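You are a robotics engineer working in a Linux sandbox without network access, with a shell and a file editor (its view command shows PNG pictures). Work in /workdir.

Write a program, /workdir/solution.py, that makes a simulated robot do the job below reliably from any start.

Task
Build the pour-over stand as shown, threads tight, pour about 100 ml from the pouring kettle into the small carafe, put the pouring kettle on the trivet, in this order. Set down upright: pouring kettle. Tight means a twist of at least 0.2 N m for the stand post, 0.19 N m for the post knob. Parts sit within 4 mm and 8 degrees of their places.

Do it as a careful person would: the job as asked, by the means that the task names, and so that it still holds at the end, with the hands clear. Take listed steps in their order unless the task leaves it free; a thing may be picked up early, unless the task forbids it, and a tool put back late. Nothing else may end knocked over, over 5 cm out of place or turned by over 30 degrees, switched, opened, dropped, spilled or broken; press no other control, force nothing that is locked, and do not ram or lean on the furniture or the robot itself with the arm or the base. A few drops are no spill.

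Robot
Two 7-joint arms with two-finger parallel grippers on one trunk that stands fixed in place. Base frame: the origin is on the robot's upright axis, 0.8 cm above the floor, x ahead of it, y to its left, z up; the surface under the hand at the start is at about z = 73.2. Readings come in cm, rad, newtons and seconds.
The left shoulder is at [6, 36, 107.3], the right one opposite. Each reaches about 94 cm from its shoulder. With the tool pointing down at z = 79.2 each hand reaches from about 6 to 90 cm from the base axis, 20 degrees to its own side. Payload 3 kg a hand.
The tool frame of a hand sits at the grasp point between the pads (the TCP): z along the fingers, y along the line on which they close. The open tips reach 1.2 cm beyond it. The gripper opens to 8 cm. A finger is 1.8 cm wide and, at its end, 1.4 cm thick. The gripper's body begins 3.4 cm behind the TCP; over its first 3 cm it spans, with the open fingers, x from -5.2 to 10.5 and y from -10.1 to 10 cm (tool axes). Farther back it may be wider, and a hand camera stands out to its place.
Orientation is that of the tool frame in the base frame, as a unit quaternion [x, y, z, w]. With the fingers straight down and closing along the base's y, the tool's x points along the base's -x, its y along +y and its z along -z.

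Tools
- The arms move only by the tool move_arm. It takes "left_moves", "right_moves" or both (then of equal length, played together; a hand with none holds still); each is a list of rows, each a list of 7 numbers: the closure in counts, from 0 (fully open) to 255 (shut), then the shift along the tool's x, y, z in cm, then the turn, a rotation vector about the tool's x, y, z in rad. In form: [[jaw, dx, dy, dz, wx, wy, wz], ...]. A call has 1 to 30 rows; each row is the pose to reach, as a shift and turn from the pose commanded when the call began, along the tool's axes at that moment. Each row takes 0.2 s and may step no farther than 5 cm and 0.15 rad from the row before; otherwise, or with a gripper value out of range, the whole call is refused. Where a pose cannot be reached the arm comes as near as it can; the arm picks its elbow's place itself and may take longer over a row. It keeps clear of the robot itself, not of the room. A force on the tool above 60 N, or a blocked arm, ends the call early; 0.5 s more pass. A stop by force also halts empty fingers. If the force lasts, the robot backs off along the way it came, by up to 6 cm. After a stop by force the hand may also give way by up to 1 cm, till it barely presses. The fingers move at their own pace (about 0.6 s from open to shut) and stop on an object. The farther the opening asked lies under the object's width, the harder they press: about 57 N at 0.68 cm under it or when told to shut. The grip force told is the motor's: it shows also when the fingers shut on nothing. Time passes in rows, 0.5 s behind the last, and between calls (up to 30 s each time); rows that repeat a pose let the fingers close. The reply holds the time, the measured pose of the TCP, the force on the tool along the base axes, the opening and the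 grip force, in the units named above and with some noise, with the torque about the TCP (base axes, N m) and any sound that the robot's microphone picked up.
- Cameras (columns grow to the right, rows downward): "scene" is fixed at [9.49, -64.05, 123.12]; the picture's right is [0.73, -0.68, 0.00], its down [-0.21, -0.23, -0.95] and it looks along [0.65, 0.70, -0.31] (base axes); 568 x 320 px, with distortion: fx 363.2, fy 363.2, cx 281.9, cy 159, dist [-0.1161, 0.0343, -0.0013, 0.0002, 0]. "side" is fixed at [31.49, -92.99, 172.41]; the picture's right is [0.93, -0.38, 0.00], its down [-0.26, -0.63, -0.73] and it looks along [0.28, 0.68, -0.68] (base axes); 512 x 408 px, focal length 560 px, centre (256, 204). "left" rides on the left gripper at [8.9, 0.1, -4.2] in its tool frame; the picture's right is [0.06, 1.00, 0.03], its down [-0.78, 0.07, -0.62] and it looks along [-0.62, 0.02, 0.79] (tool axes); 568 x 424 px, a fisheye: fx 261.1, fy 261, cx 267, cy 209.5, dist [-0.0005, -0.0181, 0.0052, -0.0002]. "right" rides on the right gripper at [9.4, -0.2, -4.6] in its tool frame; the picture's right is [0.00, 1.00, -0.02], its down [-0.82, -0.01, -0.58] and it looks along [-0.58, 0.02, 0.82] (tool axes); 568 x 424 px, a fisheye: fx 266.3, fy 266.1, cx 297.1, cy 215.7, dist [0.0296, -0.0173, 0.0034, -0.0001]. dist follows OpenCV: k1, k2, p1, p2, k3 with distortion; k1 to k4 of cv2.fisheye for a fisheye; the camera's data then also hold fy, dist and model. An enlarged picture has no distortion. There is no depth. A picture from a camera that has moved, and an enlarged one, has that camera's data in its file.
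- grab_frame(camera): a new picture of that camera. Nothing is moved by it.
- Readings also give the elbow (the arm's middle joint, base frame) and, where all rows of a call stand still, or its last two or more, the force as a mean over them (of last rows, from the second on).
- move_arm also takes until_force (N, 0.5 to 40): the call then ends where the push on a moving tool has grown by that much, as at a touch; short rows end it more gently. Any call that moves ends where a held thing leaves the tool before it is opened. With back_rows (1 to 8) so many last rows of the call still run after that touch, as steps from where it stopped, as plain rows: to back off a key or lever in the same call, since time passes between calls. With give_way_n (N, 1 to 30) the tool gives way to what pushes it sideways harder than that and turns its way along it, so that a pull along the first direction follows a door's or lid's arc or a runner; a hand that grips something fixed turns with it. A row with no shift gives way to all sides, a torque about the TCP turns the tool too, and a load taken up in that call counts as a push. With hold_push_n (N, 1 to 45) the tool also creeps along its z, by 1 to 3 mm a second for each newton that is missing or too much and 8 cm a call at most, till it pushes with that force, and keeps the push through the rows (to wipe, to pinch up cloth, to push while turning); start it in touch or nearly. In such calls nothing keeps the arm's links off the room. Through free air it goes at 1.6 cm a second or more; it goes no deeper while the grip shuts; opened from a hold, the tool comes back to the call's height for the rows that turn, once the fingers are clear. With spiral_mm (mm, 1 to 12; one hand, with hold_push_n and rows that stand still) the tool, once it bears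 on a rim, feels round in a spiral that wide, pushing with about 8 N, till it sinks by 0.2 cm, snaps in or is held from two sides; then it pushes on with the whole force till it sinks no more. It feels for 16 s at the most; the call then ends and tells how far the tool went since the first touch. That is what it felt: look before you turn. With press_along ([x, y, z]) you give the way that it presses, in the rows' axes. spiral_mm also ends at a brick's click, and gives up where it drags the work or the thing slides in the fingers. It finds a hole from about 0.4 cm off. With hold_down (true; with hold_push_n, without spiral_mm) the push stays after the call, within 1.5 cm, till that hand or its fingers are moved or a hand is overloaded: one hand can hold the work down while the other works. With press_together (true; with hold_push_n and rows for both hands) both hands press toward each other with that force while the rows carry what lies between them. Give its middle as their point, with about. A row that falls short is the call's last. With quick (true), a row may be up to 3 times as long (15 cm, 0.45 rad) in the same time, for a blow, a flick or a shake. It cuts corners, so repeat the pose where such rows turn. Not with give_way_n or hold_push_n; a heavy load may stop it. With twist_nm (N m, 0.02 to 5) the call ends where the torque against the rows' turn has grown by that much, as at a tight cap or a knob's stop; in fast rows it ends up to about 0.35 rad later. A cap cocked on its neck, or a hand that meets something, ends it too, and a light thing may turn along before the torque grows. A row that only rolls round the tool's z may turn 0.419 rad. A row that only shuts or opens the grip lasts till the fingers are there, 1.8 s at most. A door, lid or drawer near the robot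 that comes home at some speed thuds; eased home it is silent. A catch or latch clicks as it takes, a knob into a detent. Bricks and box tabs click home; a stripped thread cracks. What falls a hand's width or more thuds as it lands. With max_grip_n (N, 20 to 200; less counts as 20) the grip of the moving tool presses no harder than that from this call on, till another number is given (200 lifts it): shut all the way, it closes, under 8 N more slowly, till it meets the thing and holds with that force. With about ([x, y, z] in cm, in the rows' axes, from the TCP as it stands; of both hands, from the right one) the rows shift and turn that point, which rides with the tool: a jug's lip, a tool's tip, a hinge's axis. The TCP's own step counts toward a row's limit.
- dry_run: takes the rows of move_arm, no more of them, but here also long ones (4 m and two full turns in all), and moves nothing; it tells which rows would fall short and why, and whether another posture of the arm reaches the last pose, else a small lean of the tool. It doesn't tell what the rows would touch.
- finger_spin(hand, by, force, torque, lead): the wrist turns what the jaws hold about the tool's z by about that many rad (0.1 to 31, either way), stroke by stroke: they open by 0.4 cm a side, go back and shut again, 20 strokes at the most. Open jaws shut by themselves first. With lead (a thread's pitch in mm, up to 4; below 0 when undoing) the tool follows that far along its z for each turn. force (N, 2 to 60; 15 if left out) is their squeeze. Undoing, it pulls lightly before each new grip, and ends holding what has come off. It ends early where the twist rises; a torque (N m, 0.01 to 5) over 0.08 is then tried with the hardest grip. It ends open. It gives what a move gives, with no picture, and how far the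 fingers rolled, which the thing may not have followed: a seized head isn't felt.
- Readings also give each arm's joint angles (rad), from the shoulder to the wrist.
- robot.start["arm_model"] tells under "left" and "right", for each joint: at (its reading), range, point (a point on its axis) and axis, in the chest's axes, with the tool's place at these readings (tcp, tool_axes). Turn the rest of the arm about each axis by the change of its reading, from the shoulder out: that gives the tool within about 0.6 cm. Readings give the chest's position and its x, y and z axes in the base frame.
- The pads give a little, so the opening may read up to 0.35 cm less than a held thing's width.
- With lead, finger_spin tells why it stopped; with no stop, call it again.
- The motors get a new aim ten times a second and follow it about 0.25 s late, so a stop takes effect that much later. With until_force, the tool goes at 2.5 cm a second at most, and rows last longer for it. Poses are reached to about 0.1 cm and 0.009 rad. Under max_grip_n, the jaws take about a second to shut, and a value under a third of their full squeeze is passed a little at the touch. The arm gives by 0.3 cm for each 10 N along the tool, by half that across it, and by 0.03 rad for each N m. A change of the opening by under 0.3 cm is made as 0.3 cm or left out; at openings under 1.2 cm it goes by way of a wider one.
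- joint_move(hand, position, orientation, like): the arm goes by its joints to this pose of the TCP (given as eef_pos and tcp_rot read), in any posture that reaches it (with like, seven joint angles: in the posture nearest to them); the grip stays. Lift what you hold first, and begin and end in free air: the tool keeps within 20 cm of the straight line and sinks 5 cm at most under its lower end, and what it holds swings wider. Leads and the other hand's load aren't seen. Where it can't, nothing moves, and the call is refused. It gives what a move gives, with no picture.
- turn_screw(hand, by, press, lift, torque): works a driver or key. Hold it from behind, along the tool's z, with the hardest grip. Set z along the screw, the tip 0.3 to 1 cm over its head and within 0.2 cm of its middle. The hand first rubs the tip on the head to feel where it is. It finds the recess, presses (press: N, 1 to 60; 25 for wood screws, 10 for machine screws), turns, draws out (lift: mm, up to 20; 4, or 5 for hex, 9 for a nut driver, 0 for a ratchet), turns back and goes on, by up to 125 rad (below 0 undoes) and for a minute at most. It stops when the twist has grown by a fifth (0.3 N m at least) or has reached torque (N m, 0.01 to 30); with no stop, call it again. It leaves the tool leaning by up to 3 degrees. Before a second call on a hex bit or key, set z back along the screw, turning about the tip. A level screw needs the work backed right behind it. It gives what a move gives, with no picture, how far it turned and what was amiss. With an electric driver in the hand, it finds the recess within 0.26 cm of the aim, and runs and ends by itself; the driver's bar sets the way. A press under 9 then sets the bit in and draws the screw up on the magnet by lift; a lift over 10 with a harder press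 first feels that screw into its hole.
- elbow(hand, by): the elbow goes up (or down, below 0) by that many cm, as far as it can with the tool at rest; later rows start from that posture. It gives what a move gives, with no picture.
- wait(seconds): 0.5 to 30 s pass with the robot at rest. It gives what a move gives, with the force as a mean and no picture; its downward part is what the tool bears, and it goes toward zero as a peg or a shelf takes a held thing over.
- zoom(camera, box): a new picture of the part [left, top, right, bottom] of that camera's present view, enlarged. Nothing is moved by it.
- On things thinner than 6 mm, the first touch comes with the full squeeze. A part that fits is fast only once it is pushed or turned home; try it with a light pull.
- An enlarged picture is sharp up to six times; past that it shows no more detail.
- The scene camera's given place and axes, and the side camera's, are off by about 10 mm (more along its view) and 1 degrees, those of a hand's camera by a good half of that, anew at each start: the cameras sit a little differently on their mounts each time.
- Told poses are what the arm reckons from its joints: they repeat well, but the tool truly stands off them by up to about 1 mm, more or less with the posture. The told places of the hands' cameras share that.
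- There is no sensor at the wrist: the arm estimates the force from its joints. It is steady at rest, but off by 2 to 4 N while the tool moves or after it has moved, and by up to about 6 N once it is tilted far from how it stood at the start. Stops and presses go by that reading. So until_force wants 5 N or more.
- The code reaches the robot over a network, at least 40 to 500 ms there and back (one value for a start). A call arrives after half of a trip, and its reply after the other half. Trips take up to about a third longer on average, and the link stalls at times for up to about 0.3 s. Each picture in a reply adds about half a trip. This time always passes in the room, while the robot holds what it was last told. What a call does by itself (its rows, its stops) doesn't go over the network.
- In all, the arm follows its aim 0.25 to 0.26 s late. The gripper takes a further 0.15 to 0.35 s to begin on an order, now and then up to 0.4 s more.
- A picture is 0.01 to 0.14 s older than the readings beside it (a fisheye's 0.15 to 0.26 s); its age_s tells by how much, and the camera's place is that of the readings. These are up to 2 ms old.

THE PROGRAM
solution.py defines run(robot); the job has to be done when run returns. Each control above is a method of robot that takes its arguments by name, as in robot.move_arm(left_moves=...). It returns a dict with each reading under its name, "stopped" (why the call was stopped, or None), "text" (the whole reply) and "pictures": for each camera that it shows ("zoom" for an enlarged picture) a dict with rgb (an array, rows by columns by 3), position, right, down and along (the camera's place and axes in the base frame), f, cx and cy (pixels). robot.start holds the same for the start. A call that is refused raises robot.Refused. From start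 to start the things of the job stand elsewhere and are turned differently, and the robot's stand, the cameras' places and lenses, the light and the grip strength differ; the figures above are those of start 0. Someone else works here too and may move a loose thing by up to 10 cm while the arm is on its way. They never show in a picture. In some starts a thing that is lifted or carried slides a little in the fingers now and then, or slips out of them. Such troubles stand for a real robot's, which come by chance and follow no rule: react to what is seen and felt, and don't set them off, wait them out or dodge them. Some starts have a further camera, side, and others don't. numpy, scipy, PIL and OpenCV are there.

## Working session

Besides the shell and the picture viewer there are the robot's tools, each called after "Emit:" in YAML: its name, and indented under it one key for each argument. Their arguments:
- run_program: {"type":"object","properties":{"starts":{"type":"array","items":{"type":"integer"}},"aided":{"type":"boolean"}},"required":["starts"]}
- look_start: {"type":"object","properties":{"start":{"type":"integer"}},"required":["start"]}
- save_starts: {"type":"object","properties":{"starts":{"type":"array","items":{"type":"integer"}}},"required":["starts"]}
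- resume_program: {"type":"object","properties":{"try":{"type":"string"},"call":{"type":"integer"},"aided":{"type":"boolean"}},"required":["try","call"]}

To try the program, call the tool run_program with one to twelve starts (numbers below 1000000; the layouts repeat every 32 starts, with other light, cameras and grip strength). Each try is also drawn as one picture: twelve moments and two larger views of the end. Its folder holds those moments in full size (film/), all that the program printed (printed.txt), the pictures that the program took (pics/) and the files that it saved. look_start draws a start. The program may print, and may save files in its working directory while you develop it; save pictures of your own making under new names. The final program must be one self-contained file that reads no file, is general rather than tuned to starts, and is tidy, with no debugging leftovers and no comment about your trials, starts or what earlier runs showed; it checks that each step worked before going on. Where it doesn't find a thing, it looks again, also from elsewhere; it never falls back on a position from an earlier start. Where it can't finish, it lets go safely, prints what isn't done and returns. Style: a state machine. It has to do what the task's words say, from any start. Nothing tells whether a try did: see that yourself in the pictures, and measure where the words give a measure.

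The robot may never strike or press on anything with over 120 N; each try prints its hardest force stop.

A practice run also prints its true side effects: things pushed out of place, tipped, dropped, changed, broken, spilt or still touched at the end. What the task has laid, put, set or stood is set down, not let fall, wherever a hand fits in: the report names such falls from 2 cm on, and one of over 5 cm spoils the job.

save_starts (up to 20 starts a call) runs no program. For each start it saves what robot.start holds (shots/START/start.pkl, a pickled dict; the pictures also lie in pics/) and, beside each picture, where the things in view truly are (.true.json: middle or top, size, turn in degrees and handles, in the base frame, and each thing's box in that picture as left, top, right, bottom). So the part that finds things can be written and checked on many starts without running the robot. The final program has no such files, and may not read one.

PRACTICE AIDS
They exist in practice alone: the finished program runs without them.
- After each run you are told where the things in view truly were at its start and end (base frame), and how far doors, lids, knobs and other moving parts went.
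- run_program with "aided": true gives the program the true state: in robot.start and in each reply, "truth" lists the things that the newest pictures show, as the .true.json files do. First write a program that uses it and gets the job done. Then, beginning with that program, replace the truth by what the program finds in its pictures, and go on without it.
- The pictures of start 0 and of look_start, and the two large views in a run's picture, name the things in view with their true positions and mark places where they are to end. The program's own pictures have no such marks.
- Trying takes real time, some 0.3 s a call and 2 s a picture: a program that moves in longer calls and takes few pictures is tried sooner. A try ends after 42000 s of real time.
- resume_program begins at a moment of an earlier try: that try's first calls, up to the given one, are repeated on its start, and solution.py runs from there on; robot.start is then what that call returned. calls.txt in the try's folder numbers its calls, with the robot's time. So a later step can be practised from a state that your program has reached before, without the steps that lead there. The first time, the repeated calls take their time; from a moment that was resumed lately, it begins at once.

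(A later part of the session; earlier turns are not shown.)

```bash
cd /workdir && ls && ls runs 2>/dev/null | tail -15; wc -l src/*
```

```text
data
pics
runs
shots
solution.py
src
start0
tmp
tools
059_start19
059_start20
059_start21
060_start132
060_start48
060_start49
060_start50
060_start51
060_start52
060_start53
060_start80
060_start84
060_start85
061_start53
062_start53
      0 src/__pycache__
    109 src/a_geometry.py
    136 src/b_shapes.py
    111 src/c_things.py
    359 src/d_vision.py
    198 src/e_kinematics.py
    240 src/f_scene.py
    380 src/g_planner.py
    556 src/h_job.py
     69 src/x_explore.py
     25 src/x_head.py
     69 src/z_dev.py
   2252 totalwc: src/__pycache__: Is a directory
```

```bash
cd /workdir && cat src/h_job.py
```

```text
from g_planner import *


# ---------------------------------------------------------------- the job

WANTED_ML, ML_PER_RAD, FIRST_TILT = 100.0, 660.0, 0.1
ROUGH_TABLE = 73.8
AROUND = np.r_[np.eye(3), -np.eye(3)]
TIGHT_NM, SNUG_NM, SCREW_PUSH = 0.25, 0.38, 16.0
MOST_TROUBLES, MOST_ERRANDS = 7, 16
STEPS = {"cork pad": "lay the cork pad in the base", "carafe": "stand the carafe on the pad",
         "post": "screw the post onto the base", "brass arm": "put the brass arm on the post",
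         "knob": "screw the knob onto the post", "dripper": "set the dripper in the ring",
         "water": "pour 100 ml into the carafe", "kettle": "put the kettle on the trivet"}


State = Enum("State", "CALIBRATE SURVEY SEARCH PLAN PICK PULL LIFT CARRY AIM SEAT SCREW POUR RELEASE CHECK RECOVER LET_GO PARK END")


class Job:
    """The state machine. Each state has a method of its name, which does its work and gives the next state."""

    def __init__(self, robot):
        self.robot, self.scene = robot, Scene()
        self.hands = [Hand(robot, "left"), Hand(robot, "right")]
        self.hands[1].other, self.hands[0].other = self.hands
        self.planner = Planner(self.scene, self.hands)
        self.state, self.todo, self.lost = State.CALIBRATE, list(STEPS), []
        self.troubles = self.errands = self.misses = self.screwed = 0
        self.name, self.hand, self.width = self.todo[0], self.hands[0], 8.0
        self.grasp = self.posture = self.stops = self.goal = self.origin = None
        self.finger_pictures, self.empty, self.tilt, self.poured = [], None, FIRST_TILT, 0.0

    def run(self):
        while self.state is not State.END:
            self.state = self.advance()
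        for step in self.todo:
            print("Not done:", STEPS[step])

    def advance(self):
        try:
            return getattr(self, self.state.name.lower())()
        except (Trouble, self.robot.Refused) as trouble:
            print(f"Trouble in {self.state.name}: {trouble}")
            self.troubles += 1
            self.lost += [name for name in getattr(trouble, "lost", ()) if name not in self.lost]
            if self.state in (State.LET_GO, State.PARK):
                return State(self.state.value + 1)
            return State.RECOVER if self.troubles <= MOST_TROUBLES else State.LET_GO

    @property
    def part(self):
        return PARTS.get(self.name, STUD)

    @property
    def opening(self):
        return min(self.width + self.part.play, 8)

    @property
    def to_go(self):
        """About how far the thread has yet to be turned."""
        return 2 * np.pi * self.part.thread / THREAD_LEAD - self.screwed

    @property
    def helper(self):
        return self.hand.other

    # ------------------------------------------------------------ states

    def calibrate(self):
        """Finds how the cameras sit on the hands, and the base, the table and the leaflet from above."""
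        self.finger_pictures, pictures = [], []
        for hand in self.hands:
            if self.troubles:
                hand.glide([pose(6 * heading(2.4 * self.troubles)) @ hand.tool], 0.5)
            own = []
            for opening, sides in ((2, [0]), (8, [-5.3, 5.3])):
                hand.grip(opening)
                hand.stay(2)
                own += [hand.look(apply(hand.tool, [(1, y - 3.5, -3.6), (1, y + 3.5, -3.6), (1, y, 2.2)])) for y in sides]
            rough_mount(own)
            calibrate(own)
            self.finger_pictures += own
            pictures.append(hand.look())
        middle = np.r_[np.mean([place(hand.tool)[:2] for hand in self.hands], 0) + [10, 0], ROUGH_TABLE]
        self.scene.find_room(pictures, middle)
        self.troubles = 0
        return State.SURVEY

    def survey(self):
        """Looks at both sides of the base from two places each, and finds every thing of the job."""
        scene, pictures = self.scene, []
        for hand in self.hands:
            left = scene.poses["room"][:3, 1]
            target, eyes = place(scene.poses["base"]) + left * 14 * hand.outward, []
            self.make_way(hand)
            for _ in range(2):
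                self.travel(hand, *self.planner.viewpoint(hand, target, [48], [58, 72], eyes, scene.poses))
                pictures += [hand.look(apply(pose(target) @ all_round(8), [30, 0, 3])), hand.look(self.outline("base"))]
                eyes.append(pictures[-1].eye)
        for _ in range(2):
            base = max(scene.poses["base"] @ all_round(2), key=lambda at: scene.likeness("base", at, pictures[1::2], ()) or 0)
            scene.poses["base"] = calibrate(self.finger_pictures, scene.shapes["base"], base, pictures[1::2])
        scene.refit_room(pictures[::2])
        self.lost = scene.search(LOOSE, pictures[::2], place(scene.poses["base"]), 44)
        scene.note_clutter(pictures[::2])
        return State.SEARCH

    def search(self):
        """Looks for the first of the lost things from more and more places, and for others that it may have pushed away."""
        scene, pictures = self.scene, []
        if not self.lost:
            return State.PLAN
        name, free = self.lost[0], [hand for hand in self.hands if not hand.held]
        for look in range(6):
            target = place(scene.poses["base"]) + scene.poses["room"][:3, 1] * (-18 if name in LOOSE[:2] else 18)
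            if name in scene.poses and look < 4:
                target = apply(scene.poses[name], scene.shapes[name].middle)
            hand = min(free, key=lambda hand: norm(hand.chain.points[0] - target))
            self.make_way(hand)
            hand.grip(8)
            eyes = [picture.eye for picture in pictures]
            self.travel(hand, *self.planner.viewpoint(hand, target, [40, 52], [45, 60, 75], eyes, scene.poses))
            pictures.append(hand.look(target + AROUND * norm(place(hand.tool) - target) * (0.55 + 0.03 * look)))
            if look:
                doubted = self.lost + (scene.moved(pictures[-3:]) if look > 1 else [])
                names = [each for each in ["base", *LOOSE] if each in doubted]
                missing = scene.search(names, pictures[-3:], target, 20 + 5 * look, 1.19 - 0.04 * look)
                self.lost = [each for each in self.lost if each in missing]
            if name not in self.lost:
                return State.SEARCH
        raise Trouble(f"the {name} was not found")

    def plan(self):
        if not self.todo:
            return State.PARK
        if self.hand.held:
            self.measure_hold()
            return State.CARRY
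        self.name = "kettle" if self.todo[0] == "water" else self.todo[0]
        if self.name in self.scene.built or (not self.part.thread and self.todo[0] != "water" and self.scene.is_seated(self.name)):
            return State.CHECK
        self.errands += 1
        if self.errands > MOST_ERRANDS:
            raise Trouble(f"moving things about does not bring the {self.name} to its place")
        errand = self.planner.next_errand(self.name, self.todo[0] == "water")
        self.name, self.hand, self.grasp, self.width, self.posture, self.stops = errand[1:]
        return State.PICK

    def pick(self):
        hand, name, part, scene = self.hand, self.name, self.part, self.scene
        self.make_way(hand)
        hand.grip(self.opening)
        self.travel(hand, scene.poses[name] @ self.grasp @ shift(z=-BACK_OFF), self.posture)
        self.check_surroundings(hand)
        hand.way_out = hand.tool
        for distances in ([BACK_OFF - 1.5, 3.5], [0.0]):
            self.measure(hand, name)
            tool = scene.poses[name] @ self.grasp
            way = tool @ shift(z=np.negative(distances))
            if hand.follow(way, 0.12, until_force=8) and apart(hand.tool, way[-1])[0] > 0.3:
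                raise Trouble(f"the hand met something on its way to the {name}", name)
        if part.thread and scene.is_seated(name):
            return State.SCREW
        hand.grip(0, part.grip)
        if self.dropped():
            raise Trouble(f"the fingers missed the {name}", name)
        if name == "base":
            return State.PULL
        astray, self.origin = place(inverse(hand.tool) @ tool), scene.poses.pop(name)
        hand.held, hand.hold = name, shift(y=-astray[1]) @ inverse(hand.tool) @ self.origin
        return State.LIFT

    def pull(self):
        """Slides the base by its stud to where the arms reach better."""
        hand, poses = self.hand, self.scene.poses
        hold = inverse(hand.tool) @ poses["base"]
        hand.follow([self.stops[0] @ inverse(hold)], 0.06, until_force=15)
        poses["base"] = frame([*place(hand.tool @ hold)[:2], self.scene.table], UP, (hand.tool @ hold)[:3, 0])
        hand.way_out = hand.tool @ shift(z=-BACK_OFF)
        self.measure(hand, "base")
        return State.RELEASE

    def lift(self):
        """Raises the thing a little, and sets it back for another grasp if it sags in the fingers."""
        hand, name, low = self.hand, self.name, self.hand.tool
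        hand.way_out = shift(z=2 if name == "kettle" else LIFT) @ low
        self.withdraw(hand)
        if self.measure_hold() > (0.2 if self.part.round else 0.07) and (name == "kettle" or self.troubles < 3):
            hand.follow([low], 0.1, until_force=14)
            self.scene.poses[name], hand.held, hand.way_out = self.origin, None, low @ shift(z=-BACK_OFF)
            self.planner.shunned.append((hand, self.posture))
            raise Trouble(f"the {name} sags in the fingers", name)
        return State.CARRY

    def carry(self):
        hand, name, pour = self.hand, self.name, self.todo[0] == "water" and self.stops is None
        self.make_way(hand)
        goals = self.planner.goals(name, pour) if self.stops is None else self.stops
        grasp = inverse(hand.hold)
        if name == "kettle":
            cost, _, goal, way = self.planner.level_ways(hand, hand.q[None], (hand.tool @ hand.hold)[None], grasp[None], goals, pour)
            if not np.isfinite(cost):
                raise Trouble("no way was found to carry the kettle")
            hand.glide(way, 0.4)
            self.goal = goals[goal]
        else:
            cost, postures = self.planner.handle(hand, name, goals, grasp[None], self.stops is None, leeway=0.45)
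            self.goal, posture = self.planner.cheapest(cost[0], postures[0], goals, f"set the {name} down")
            self.travel(hand, shift(z=rise_over(name) if self.stops is None else LIFT) @ self.goal @ grasp, posture)
        return State.POUR if pour else State.AIM

    def aim(self):
        """Brings the held thing to just over its place, by sight."""
        hand, name, part, scene = self.hand, self.name, self.part, self.scene
        if self.measure_hold() > 0.12:
            raise Trouble(f"the {name} has turned in the fingers")
        self.check_surroundings(hand)
        if self.stops is None:
            marks = {"trivet": ["trivet"], "post": ["base", "post"], "brass arm": ["base", "brass arm"]}
            on_parent = inverse(scene.poses[part.parent]) @ self.goal
            self.measure(hand, *marks.get(part.parent, ["base"]))
            self.goal = scene.poses[part.parent] @ on_parent
        if name == "post":
            self.goal = pose(heading(2.4 * self.misses) * 0.11 * np.sqrt(self.misses)) @ self.goal
        hand.way_out = hand.tool
        for height in (1.3, 1.1, 0.9):
            hand.glide([shift(z=part.entry + height) @ self.goal @ inverse(hand.hold)], 0.1)
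            if self.measure_hold() > 0.12:
                raise Trouble(f"the {name} has turned in the fingers")
            dev("aim", miss=self.off_goal()[:2])  # DEV
            if norm(self.off_goal()[:2]) < (0.06 if self.stops is None and name != "kettle" else 0.25):
                break
        return State.SEAT

    def seat(self):
        """Lowers the held thing till it bears, and feels for the hole if it stays high."""
        hand, name, part = self.hand, self.name, self.part
        into_hole, halfway = self.stops is None and name != "kettle", min(0.45 * part.entry, 0.5)
        for _ in range(1 if into_hole else 2):
            if self.off_goal()[2] > 0.35:
                hand.follow([shift(z=-0.7 - self.off_goal()[2]) @ hand.tool], 0.035, until_force=6)
        if self.dropped() or abs(self.off_goal()[2]) > halfway:
            self.measure_hold()
        high = self.off_goal()[2]
        dev("seat", high=high)  # DEV
        if into_hole and high > (0.1 if name == "knob" else halfway):
            felt = hand.press_down(8, 3, spiral_mm=4)
            if part.thread and norm(aside := self.off_goal() * [1, 1, 0]) > 0.5:  # the feeling has tilted or dragged the stand
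                hand.follow([pose(-aside) @ hand.tool], 0.035)
            high = self.off_goal()[2] - 0.15 * ("sank" in (felt or ""))
            dev("spiral", high=high, found=felt)  # DEV
        highest = halfway + (0.1 if part.thread else 0.15 + 0.1 * self.misses) if into_hole else 1.2
        if self.dropped() or not -0.6 < high < highest:
            self.misses += into_hole
            if into_hole and part.thread:
                hand.follow([hand.tool @ turn(z=-0.5)], 0.5)  # frees a thread that may have caught
            raise Trouble(f"the {name} did not come to rest in its place")
        if into_hole and name == "dripper":
            self.centre_ring()
        self.scene.poses[name], self.screwed = self.goal, 0.0
        return State.SCREW if into_hole and part.thread else State.RELEASE

    def screw(self):
        """Screws the post or the knob tight. For the knob, the other hand bars the brass arm from turning along."""
        hand, helper, name, scene = self.hand, self.helper, self.name, self.scene
        spot = place(self.pose_of(name)) + UP * self.part.grasps[0, 2, 3]
        on_axis = frame(spot, -UP, hand.tool[:3, 0])
        hand.held, hand.way_out, self.lost = None, on_axis @ shift(z=-BACK_OFF), ["base", name]
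        far, angle = apart(hand.tool, on_axis)
        dev("axis", far=far, angle=angle)  # DEV
        if far > 0.2 or angle > 0.035:
            hand.grip(self.opening)
            for height in (1.0, 0.0):
                hand.glide([shift(z=height) @ on_axis], 0.1)
        self.measure(hand, "base")
        if name == "knob":
            tool, posture = self.planner.backstop(helper)
            helper.grip(0, 20)
            self.travel(helper, tool @ shift(z=-BACK_OFF), posture)
            helper.way_out, on_base = helper.tool, inverse(scene.poses["base"]) @ tool
        vain, tight, yaw = 0, False, yaw_of(scene.poses["base"])
        while not tight:
            if vain > 8:
                raise Trouble(f"the {name} does not get tight")
            if name == "knob" and apart(helper.tool, scene.poses["base"] @ on_base)[0] > 0.12:
                helper.glide([scene.poses["base"] @ on_base], 0.12)
            hand.grip(0)
            if self.dropped():
                raise Trouble(f"the fingers missed the {name}")
            torque, push = np.interp(vain, [2, 6], [SNUG_NM, TIGHT_NM]), np.interp(vain, [2, 6], [16, 8])
< truncated lines 292-296 >
...o_go
            dev("stroke", turned=turned, dz=top - hand.tool[2, 3], off=place(hand.tool) - spot, force=hand.reading("force"), gap=hand.gap)  # DEV
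            vain = vain + (most > 1.2) if turned < 1.2 or self.to_go < -2 * STROKE else 0
            spot[2] -= np.clip(top - hand.tool[2, 3], 0, turned * THREAD_LEAD / (2 * np.pi))
            if norm((axis := place(scene.seat(name))[:2]) - spot[:2]) > 0.35:
                spot[:2] = axis
            if tight and name == "knob":
                self.square_arm()
            hand.grip(self.width + 2)
            hand.roll(0 if tight else -hand.wound(), 0.4, 0.08 * push)  # the push has left the arm's aim below the hand
            hand.glide([frame(spot, -UP, hand.tool[:3, 0])], 0.2)
        dev("screw", to_go=self.to_go, vain=vain)  # DEV
        self.lost = []
        return State.RELEASE

    def release(self):
        hand = self.hand
        hand.grip(self.opening)
        hand.held, hand.way_out = None, hand.tool @ shift(z=-BACK_OFF)
        if self.stops is None:
            self.scene.add_to_stand(self.name)
        self.withdraw(self.helper)
        self.withdraw(hand)
        return State.CHECK if self.stops is None else State.PLAN

    def check(self):
        """Sees that the thing sits in its place."""
        scene, name, hand = self.scene, self.name, self.hand
        if self.troubles:
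            middle = apply(scene.poses[name], scene.shapes[name].middle)
            self.travel(hand, *self.planner.viewpoint(hand, middle, [28, 36], [45, 60], (), scene.built + [name]))
        picture, covers = hand.look(self.outline(name, self.part.parent)), self.covers(name)
        self.measure(hand, "trivet" if name == "kettle" else "base", picture=picture)
        freedom = {"brass arm": (0.1, 0.1, 0.03, 0.05, 0.05, 0.2), "carafe": (1, 1, 0.2, 0.1, 0.1, 0),
                   "kettle": (1, 1, 0.05, 0.01, 0.01, 0.2)}.get(name, (1, 1, 0.05, 0.01, 0.01, 0))
        at = scene.poses[name] = fit(scene.shapes[name], scene.poses[name], [picture], freedom, covers, scene.poses[name])
        likeness = scene.likeness(name, at, [picture], covers) or 0
        dev("check", name=name, at=at, off=place(at) - place(scene.seat(name)), rot=np.degrees(rotvec(inverse(scene.seat(name)) @ at)), like=likeness)  # DEV
        if name == "knob": dev("armyaw", rot=np.degrees(rotvec(inverse(scene.seat("brass arm")) @ fit(scene.shapes["brass arm"], scene.seat("brass arm"), [picture], (0.3, 0.3, 0.05, 0.01, 0.01, 0.2), self.covers("brass arm")))))  # DEV
        if not self.part.thread and (likeness < 0.8 or not scene.is_seated(name)):
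            scene.built = [other for other in scene.built if other != name]
            raise Trouble(f"the {name} is not in its place", name)
        scene.add_to_stand(name)
        return self.step_done()

    def pour(self):
        """Tips the kettle bit by bit over the dripper while the other hand's camera watches the level in the carafe."""
        hand, helper, scene = self.hand, self.helper, self.scene
        helper.grip(8)
        self.travel(helper, *self.planner.level_view(helper, yaw_of(self.goal)))
        base = scene.poses["base"]
        self.measure(helper, "base")
        view, carafe = self.outline("cork pad", "carafe"), scene.poses["carafe"]
        if apart(base, scene.poses["base"])[0] < 1:
            scene.move("base", base)  # so low a view tells the distance too poorly to aim the spout by
        self.empty = self.empty or (helper.look(view), carafe)
        hand.way_out, step, looks = hand.tool, 0.0, 0
        while looks or self.poured < WANTED_ML - 4:
            if not looks:
                self.tilt, expected = self.tilt + step, self.poured + step * ML_PER_RAD
            if self.tilt > MOST_TILT + 0.1:
                raise Trouble("the kettle gives too little water")
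            self.measure_hold(0.3)
            self.tip(self.tilt, 0.01 * bool(looks))
            hand.stay(10)
            wet, volumes, merit = water_levels((helper.look(view), carafe), self.empty)
            merit *= (volumes > 12) * (0.4 + 0.6 * ramp(abs(volumes - expected), 60, 25))
            self.poured = volumes[merit.argmax()] if merit.max() > 0.2 else expected * wet
            dev("pour", tilt=np.degrees(self.tilt), poured=self.poured, ml=volumes[merit.argmax()], wet=wet, merit=merit.max())  # DEV
            looks = (looks + 1) % 4 if 0 < self.poured < WANTED_ML + 18 else 0  # the water runs on for a while after each step
            step = np.clip(0.85 * (WANTED_ML + 1 - self.poured) / ML_PER_RAD, 0.007, 0.04)
        self.tip(0.0)
        hand.way_out = None
        return self.step_done()

    def recover(self):
        """Gets both hands into free air, and notes a thing that has left the fingers."""
        hand, scene = self.hand, self.scene
        if not scene.poses:
            return State.CALIBRATE
        if hand.held and self.dropped():
            at = self.pose_of(hand.held)
            fall = apply(at, scene.shapes[hand.held].hull)[:, 2].min() - scene.table
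            scene.poses[hand.held] = shift(z=-fall) @ at
            self.lost, hand.held = list(dict.fromkeys([hand.held, *self.lost])), None
            if fall < BACK_OFF and hand.way_out is None:
                hand.way_out = hand.tool @ shift(z=2 - BACK_OFF)
        if not hand.held:
            hand.grip(self.opening)
        elif self.troubles % 3 == 0:
            self.stops = self.resting_places()
        if self.posture is not None and self.troubles > bool(self.lost) + 2 * bool(hand.held):
            self.planner.shunned.append((hand, self.posture))
        for each in (self.helper, hand):
            self.withdraw(each)
        if self.troubles > 1 and hand.tool[2, 3] < scene.table + 20 and self.planner.hand_room(hand.tool[None], hand.gap)[0] < 1:
            hand.follow([shift(z=6) @ hand.tool], 0.1, until_force=8)
        return State.SEARCH if len(scene.poses) > 3 else State.SURVEY

    def let_go(self):
        """Gives up: puts a held thing down on a free place of the table, or else on what is under it."""
        hand, scene = self.hand, self.scene
        self.recover()
        if hand.held:
            self.stops = self.resting_places()
            with suppress(Trouble, self.robot.Refused):
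                self.carry()
            hand.follow([shift(z=scene.table - 0.7 - (hand.tool @ hand.hold)[2, 3]) @ hand.tool], 0.08, until_force=6)
            scene.poses[hand.held] = hand.tool @ hand.hold
            self.release()
        return State.PARK

    def park(self):
        for hand in (self.hand, self.helper) if self.scene.poses else ():
            self.make_way(hand)
        return State.END

    # ------------------------------------------------------------ what the states share

    def step_done(self):
        self.todo.pop(0)
        self.troubles = self.errands = self.misses = self.screwed = 0
        self.planner.shunned, self.stops = [], None
        return State.PLAN

    def resting_places(self):
        """Where the held thing may be put down: on the bare table, or where it lay."""
        places = self.scene.free_places(self.hand.held).reshape(-1, 4, 4)
        lay_loose = self.origin[2, 3] < self.scene.table + 0.5 or abs(self.origin[2, 2]) < 0.5
        return np.concatenate([places, [self.origin]]) if lay_loose or not len(places) else places

    def travel(self, hand, tool, posture):
        """Takes the hand through free air to the pose, in about this posture."""
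        route = self.planner.route(hand, hand.chain.track(posture[None], tool[None], 6)[0][0])
        for start, goal in zip(route, route[1:]):
            hand.swing(start, goal)
        hand.stay(1)

    def withdraw(self, hand):
        if hand.way_out is not None:
            way_out, hand.way_out = hand.way_out, None
            hand.glide([way_out if hand.held else frame(place(way_out), way_out[:3, 2], hand.tool[:3, 0])], 0.2)

    def make_way(self, hand):
        """Parks the other arm at its side, unless it holds something."""
        other = hand.other
        posture = np.array([0.55 * other.outward * other.chain.axes[0, 2], -0.5, 0, 1.8, 0, 1.7, np.clip(other.q[6], -2, 0.5)])
        if not other.held and abs(other.q - posture).max() > 0.25:
            self.travel(other, other.chain.forward(posture[None])[0][0], posture)

    def stroke(self, length, torque, push, yaw):
        """Turns what the fingers hold clockwise, with a push that keeps the base at its yaw. It is tight if it withstands
        the torque four times running, or if it drags the pressed base round, which takes more than a tight twist."""
        hand, scene = self.hand, self.scene
        for angle, step, twist in [(length, min(length / 7, 0.16), min(torque, 0.32)),
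                                   (0.2, 0.03, torque), (0.13, 0.02, torque), (0.13, 0.02, torque)]:
            wound = hand.wound()
            withstood = "torque" in (hand.roll(angle, step, hold_push_n=push, twist_nm=twist) or "")
            self.screwed += max(hand.wound() - wound, 0)
            self.measure(hand, "base")
            telling = self.to_go < STROKE and (withstood or angle < 0.3)
            dragged = wrap(yaw - yaw_of(scene.poses["base"])) > (0.06 if telling else 0.14)
            dev("twist", withstood=withstood, drag=np.degrees(wrap(yaw - yaw_of(scene.poses["base"]))), to_go=self.to_go)  # DEV
            if dragged or not withstood:
                return dragged
        return True

    def square_arm(self):
        """Brings the brass arm's ring to right over the carafe: onward by the tight knob, or back by a nudge of the other hand."""
        scene, covers, seat = self.scene, self.covers("brass arm"), self.scene.seat("brass arm")
        for _ in range(3):
            pictures = [hand.look(self.outline("brass arm")) for hand in self.hands]
            poses = [fit(scene.shapes["brass arm"], at, pictures, (0.15, 0.15, 0.1, 0.005, 0.01, 0.1), covers, at, (0.4, 0.2, 0.1))
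                     for at in seat @ turn(z=np.arange(-0.12, 0.05, 0.04))]
            merit = [scene.likeness("brass arm", at, pictures, covers) or 0 for at in poses]
            yaw = yaw_of(inverse(seat) @ poses[np.argmax(merit)])
            dev("square", yaw=np.degrees(yaw), like=max(merit))  # DEV
            if abs(yaw) < 0.015 or max(merit) < 0.7:
                return
            if yaw > 0:
                self.hand.roll(yaw + 0.01, 0.01)
            else:
                self.helper.follow([seat @ turn(z=min(-yaw, 0.06)) @ inverse(seat) @ self.helper.tool], 0.05, until_force=12)

    def centre_ring(self):
        """Draws the ring back over the carafe by the dripper in it, if setting that in has pushed the brass arm the loosening way."""
        base = self.scene.poses["base"]
        aside = (inverse(base) @ self.pose_of("dripper"))[1, 3]
        dev("ring", aside=aside)  # DEV
        if aside > 0.25:
            self.hand.follow([pose(-aside * base[:3, 1]) @ self.hand.tool], 0.035, until_force=8)

    def tip(self, tilt, leeway=0.0):
        """Turns the kettle about the tip of its spout to this tilt, unless it is within the leeway of it."""
        hand = self.hand
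        now = -np.arcsin((hand.tool @ hand.hold)[2, 0])
        if abs(tilt - now) > leeway:
            tilts = np.linspace(now, tilt, int(abs(tilt - now) / 0.1) + 2)[1:]
            hand.glide([self.planner.pouring(yaw_of(self.goal), each) @ inverse(hand.hold) for each in tilts], 0.2)

    def pose_of(self, name):
        return self.hand.tool @ self.hand.hold if name == self.hand.held else self.scene.poses[name]

    def outline(self, *names):
        """Points round these things, for a picture to take in."""
        points = np.concatenate([apply(self.pose_of(name), self.scene.shapes[name].hull) for name in names])
        return (points + 1.2 * AROUND[:, None]).reshape(-1, 3)

    def covers(self, name):
        """What may hide a thing."""
        held = self.hand.held
        return self.scene.solids(name) + ([(self.scene.shapes[held], self.pose_of(held))] if held not in (None, name) else [])

    def measure(self, hand, *names, picture=None):
        """Sets the poses of resting things by a picture from close by."""
        scene, picture = self.scene, picture or hand.look(self.outline(*names))
        for name in names:
            covers = self.covers(name)
            poses = [scene.refit(name, scene.poses[name], [picture], covers, wide + (0.8, 0.4, 0.2, 0.12)) for wide in ((), (2, 1.2))]
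            near, far = (scene.likeness(name, at, [picture], covers) for at in poses)
            if near is not None:
                at, likeness = (poses[1], far) if far and far > max(near + 0.08, 1) else (poses[0], near)
                dev("measure", name=name, at=at, by=place(at) - place(scene.poses[name]), like=likeness, wide=likeness != near or None)  # DEV
                if likeness < (0.9 if name in ("base", "post", "brass arm") else 0.7) - 0.04 * self.troubles:
                    raise Trouble(f"the {name} is not where it was", "base" if name in scene.built else name)
                scene.move(name, at)

    def check_surroundings(self, hand):
        """Makes sure that the loose things in view of either hand still stand where they were seen."""
        load = [(self.scene.shapes[hand.held], self.pose_of(hand.held))] if hand.held else []
        for each in (hand, hand.other)[:max(3 - self.troubles, 0)]:
            doubted = self.scene.moved([each.look()], load)
            if moved := [name for name in doubted if name in self.scene.moved([each.look(self.outline(name))], load)]:
                raise Trouble(f"the {moved[0]} has been moved", *moved)

    def dropped(self):
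        return abs(self.hand.gap - self.width) > 0.35

    def off_goal(self):
        return place(self.hand.tool @ self.hand.hold) - place(self.goal)

    def measure_hold(self, leeway=0.0):
        """Sees how the thing sits in the fingers, and notes a change beyond the leeway. Gives the angle by which it has turned."""
        hand, name, scene = self.hand, self.name, self.scene
        if self.dropped():
            raise Trouble(f"the {name} has left the fingers")
        likeness, hold = seen = scene.refit_held(name, hand.hold, hand.look(self.outline(name)))
        if likeness < 1.0:
            likeness, hold = max(seen, scene.refit_held(name, hand.hold, hand.look(), True), key=lambda seen: seen[0])
        change = hold @ inverse(hand.hold)  # DEV
        dev("hold", name=name, at=hand.tool @ hold, by=place(change), rot=np.degrees(rotvec(change)), like=likeness)  # DEV
        if likeness < 0.7 - 0.1 * self.troubles:
            raise Trouble(f"the {name} is not seen in the fingers")
        angle, hull = apart(hand.hold, hold)[1], scene.shapes[name].hull
        if norm(apply(hold, hull) - apply(hand.hold, hull)).max() > leeway:
            hand.hold = hold
        return angle


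def run(robot):
    Job(robot).run()
```

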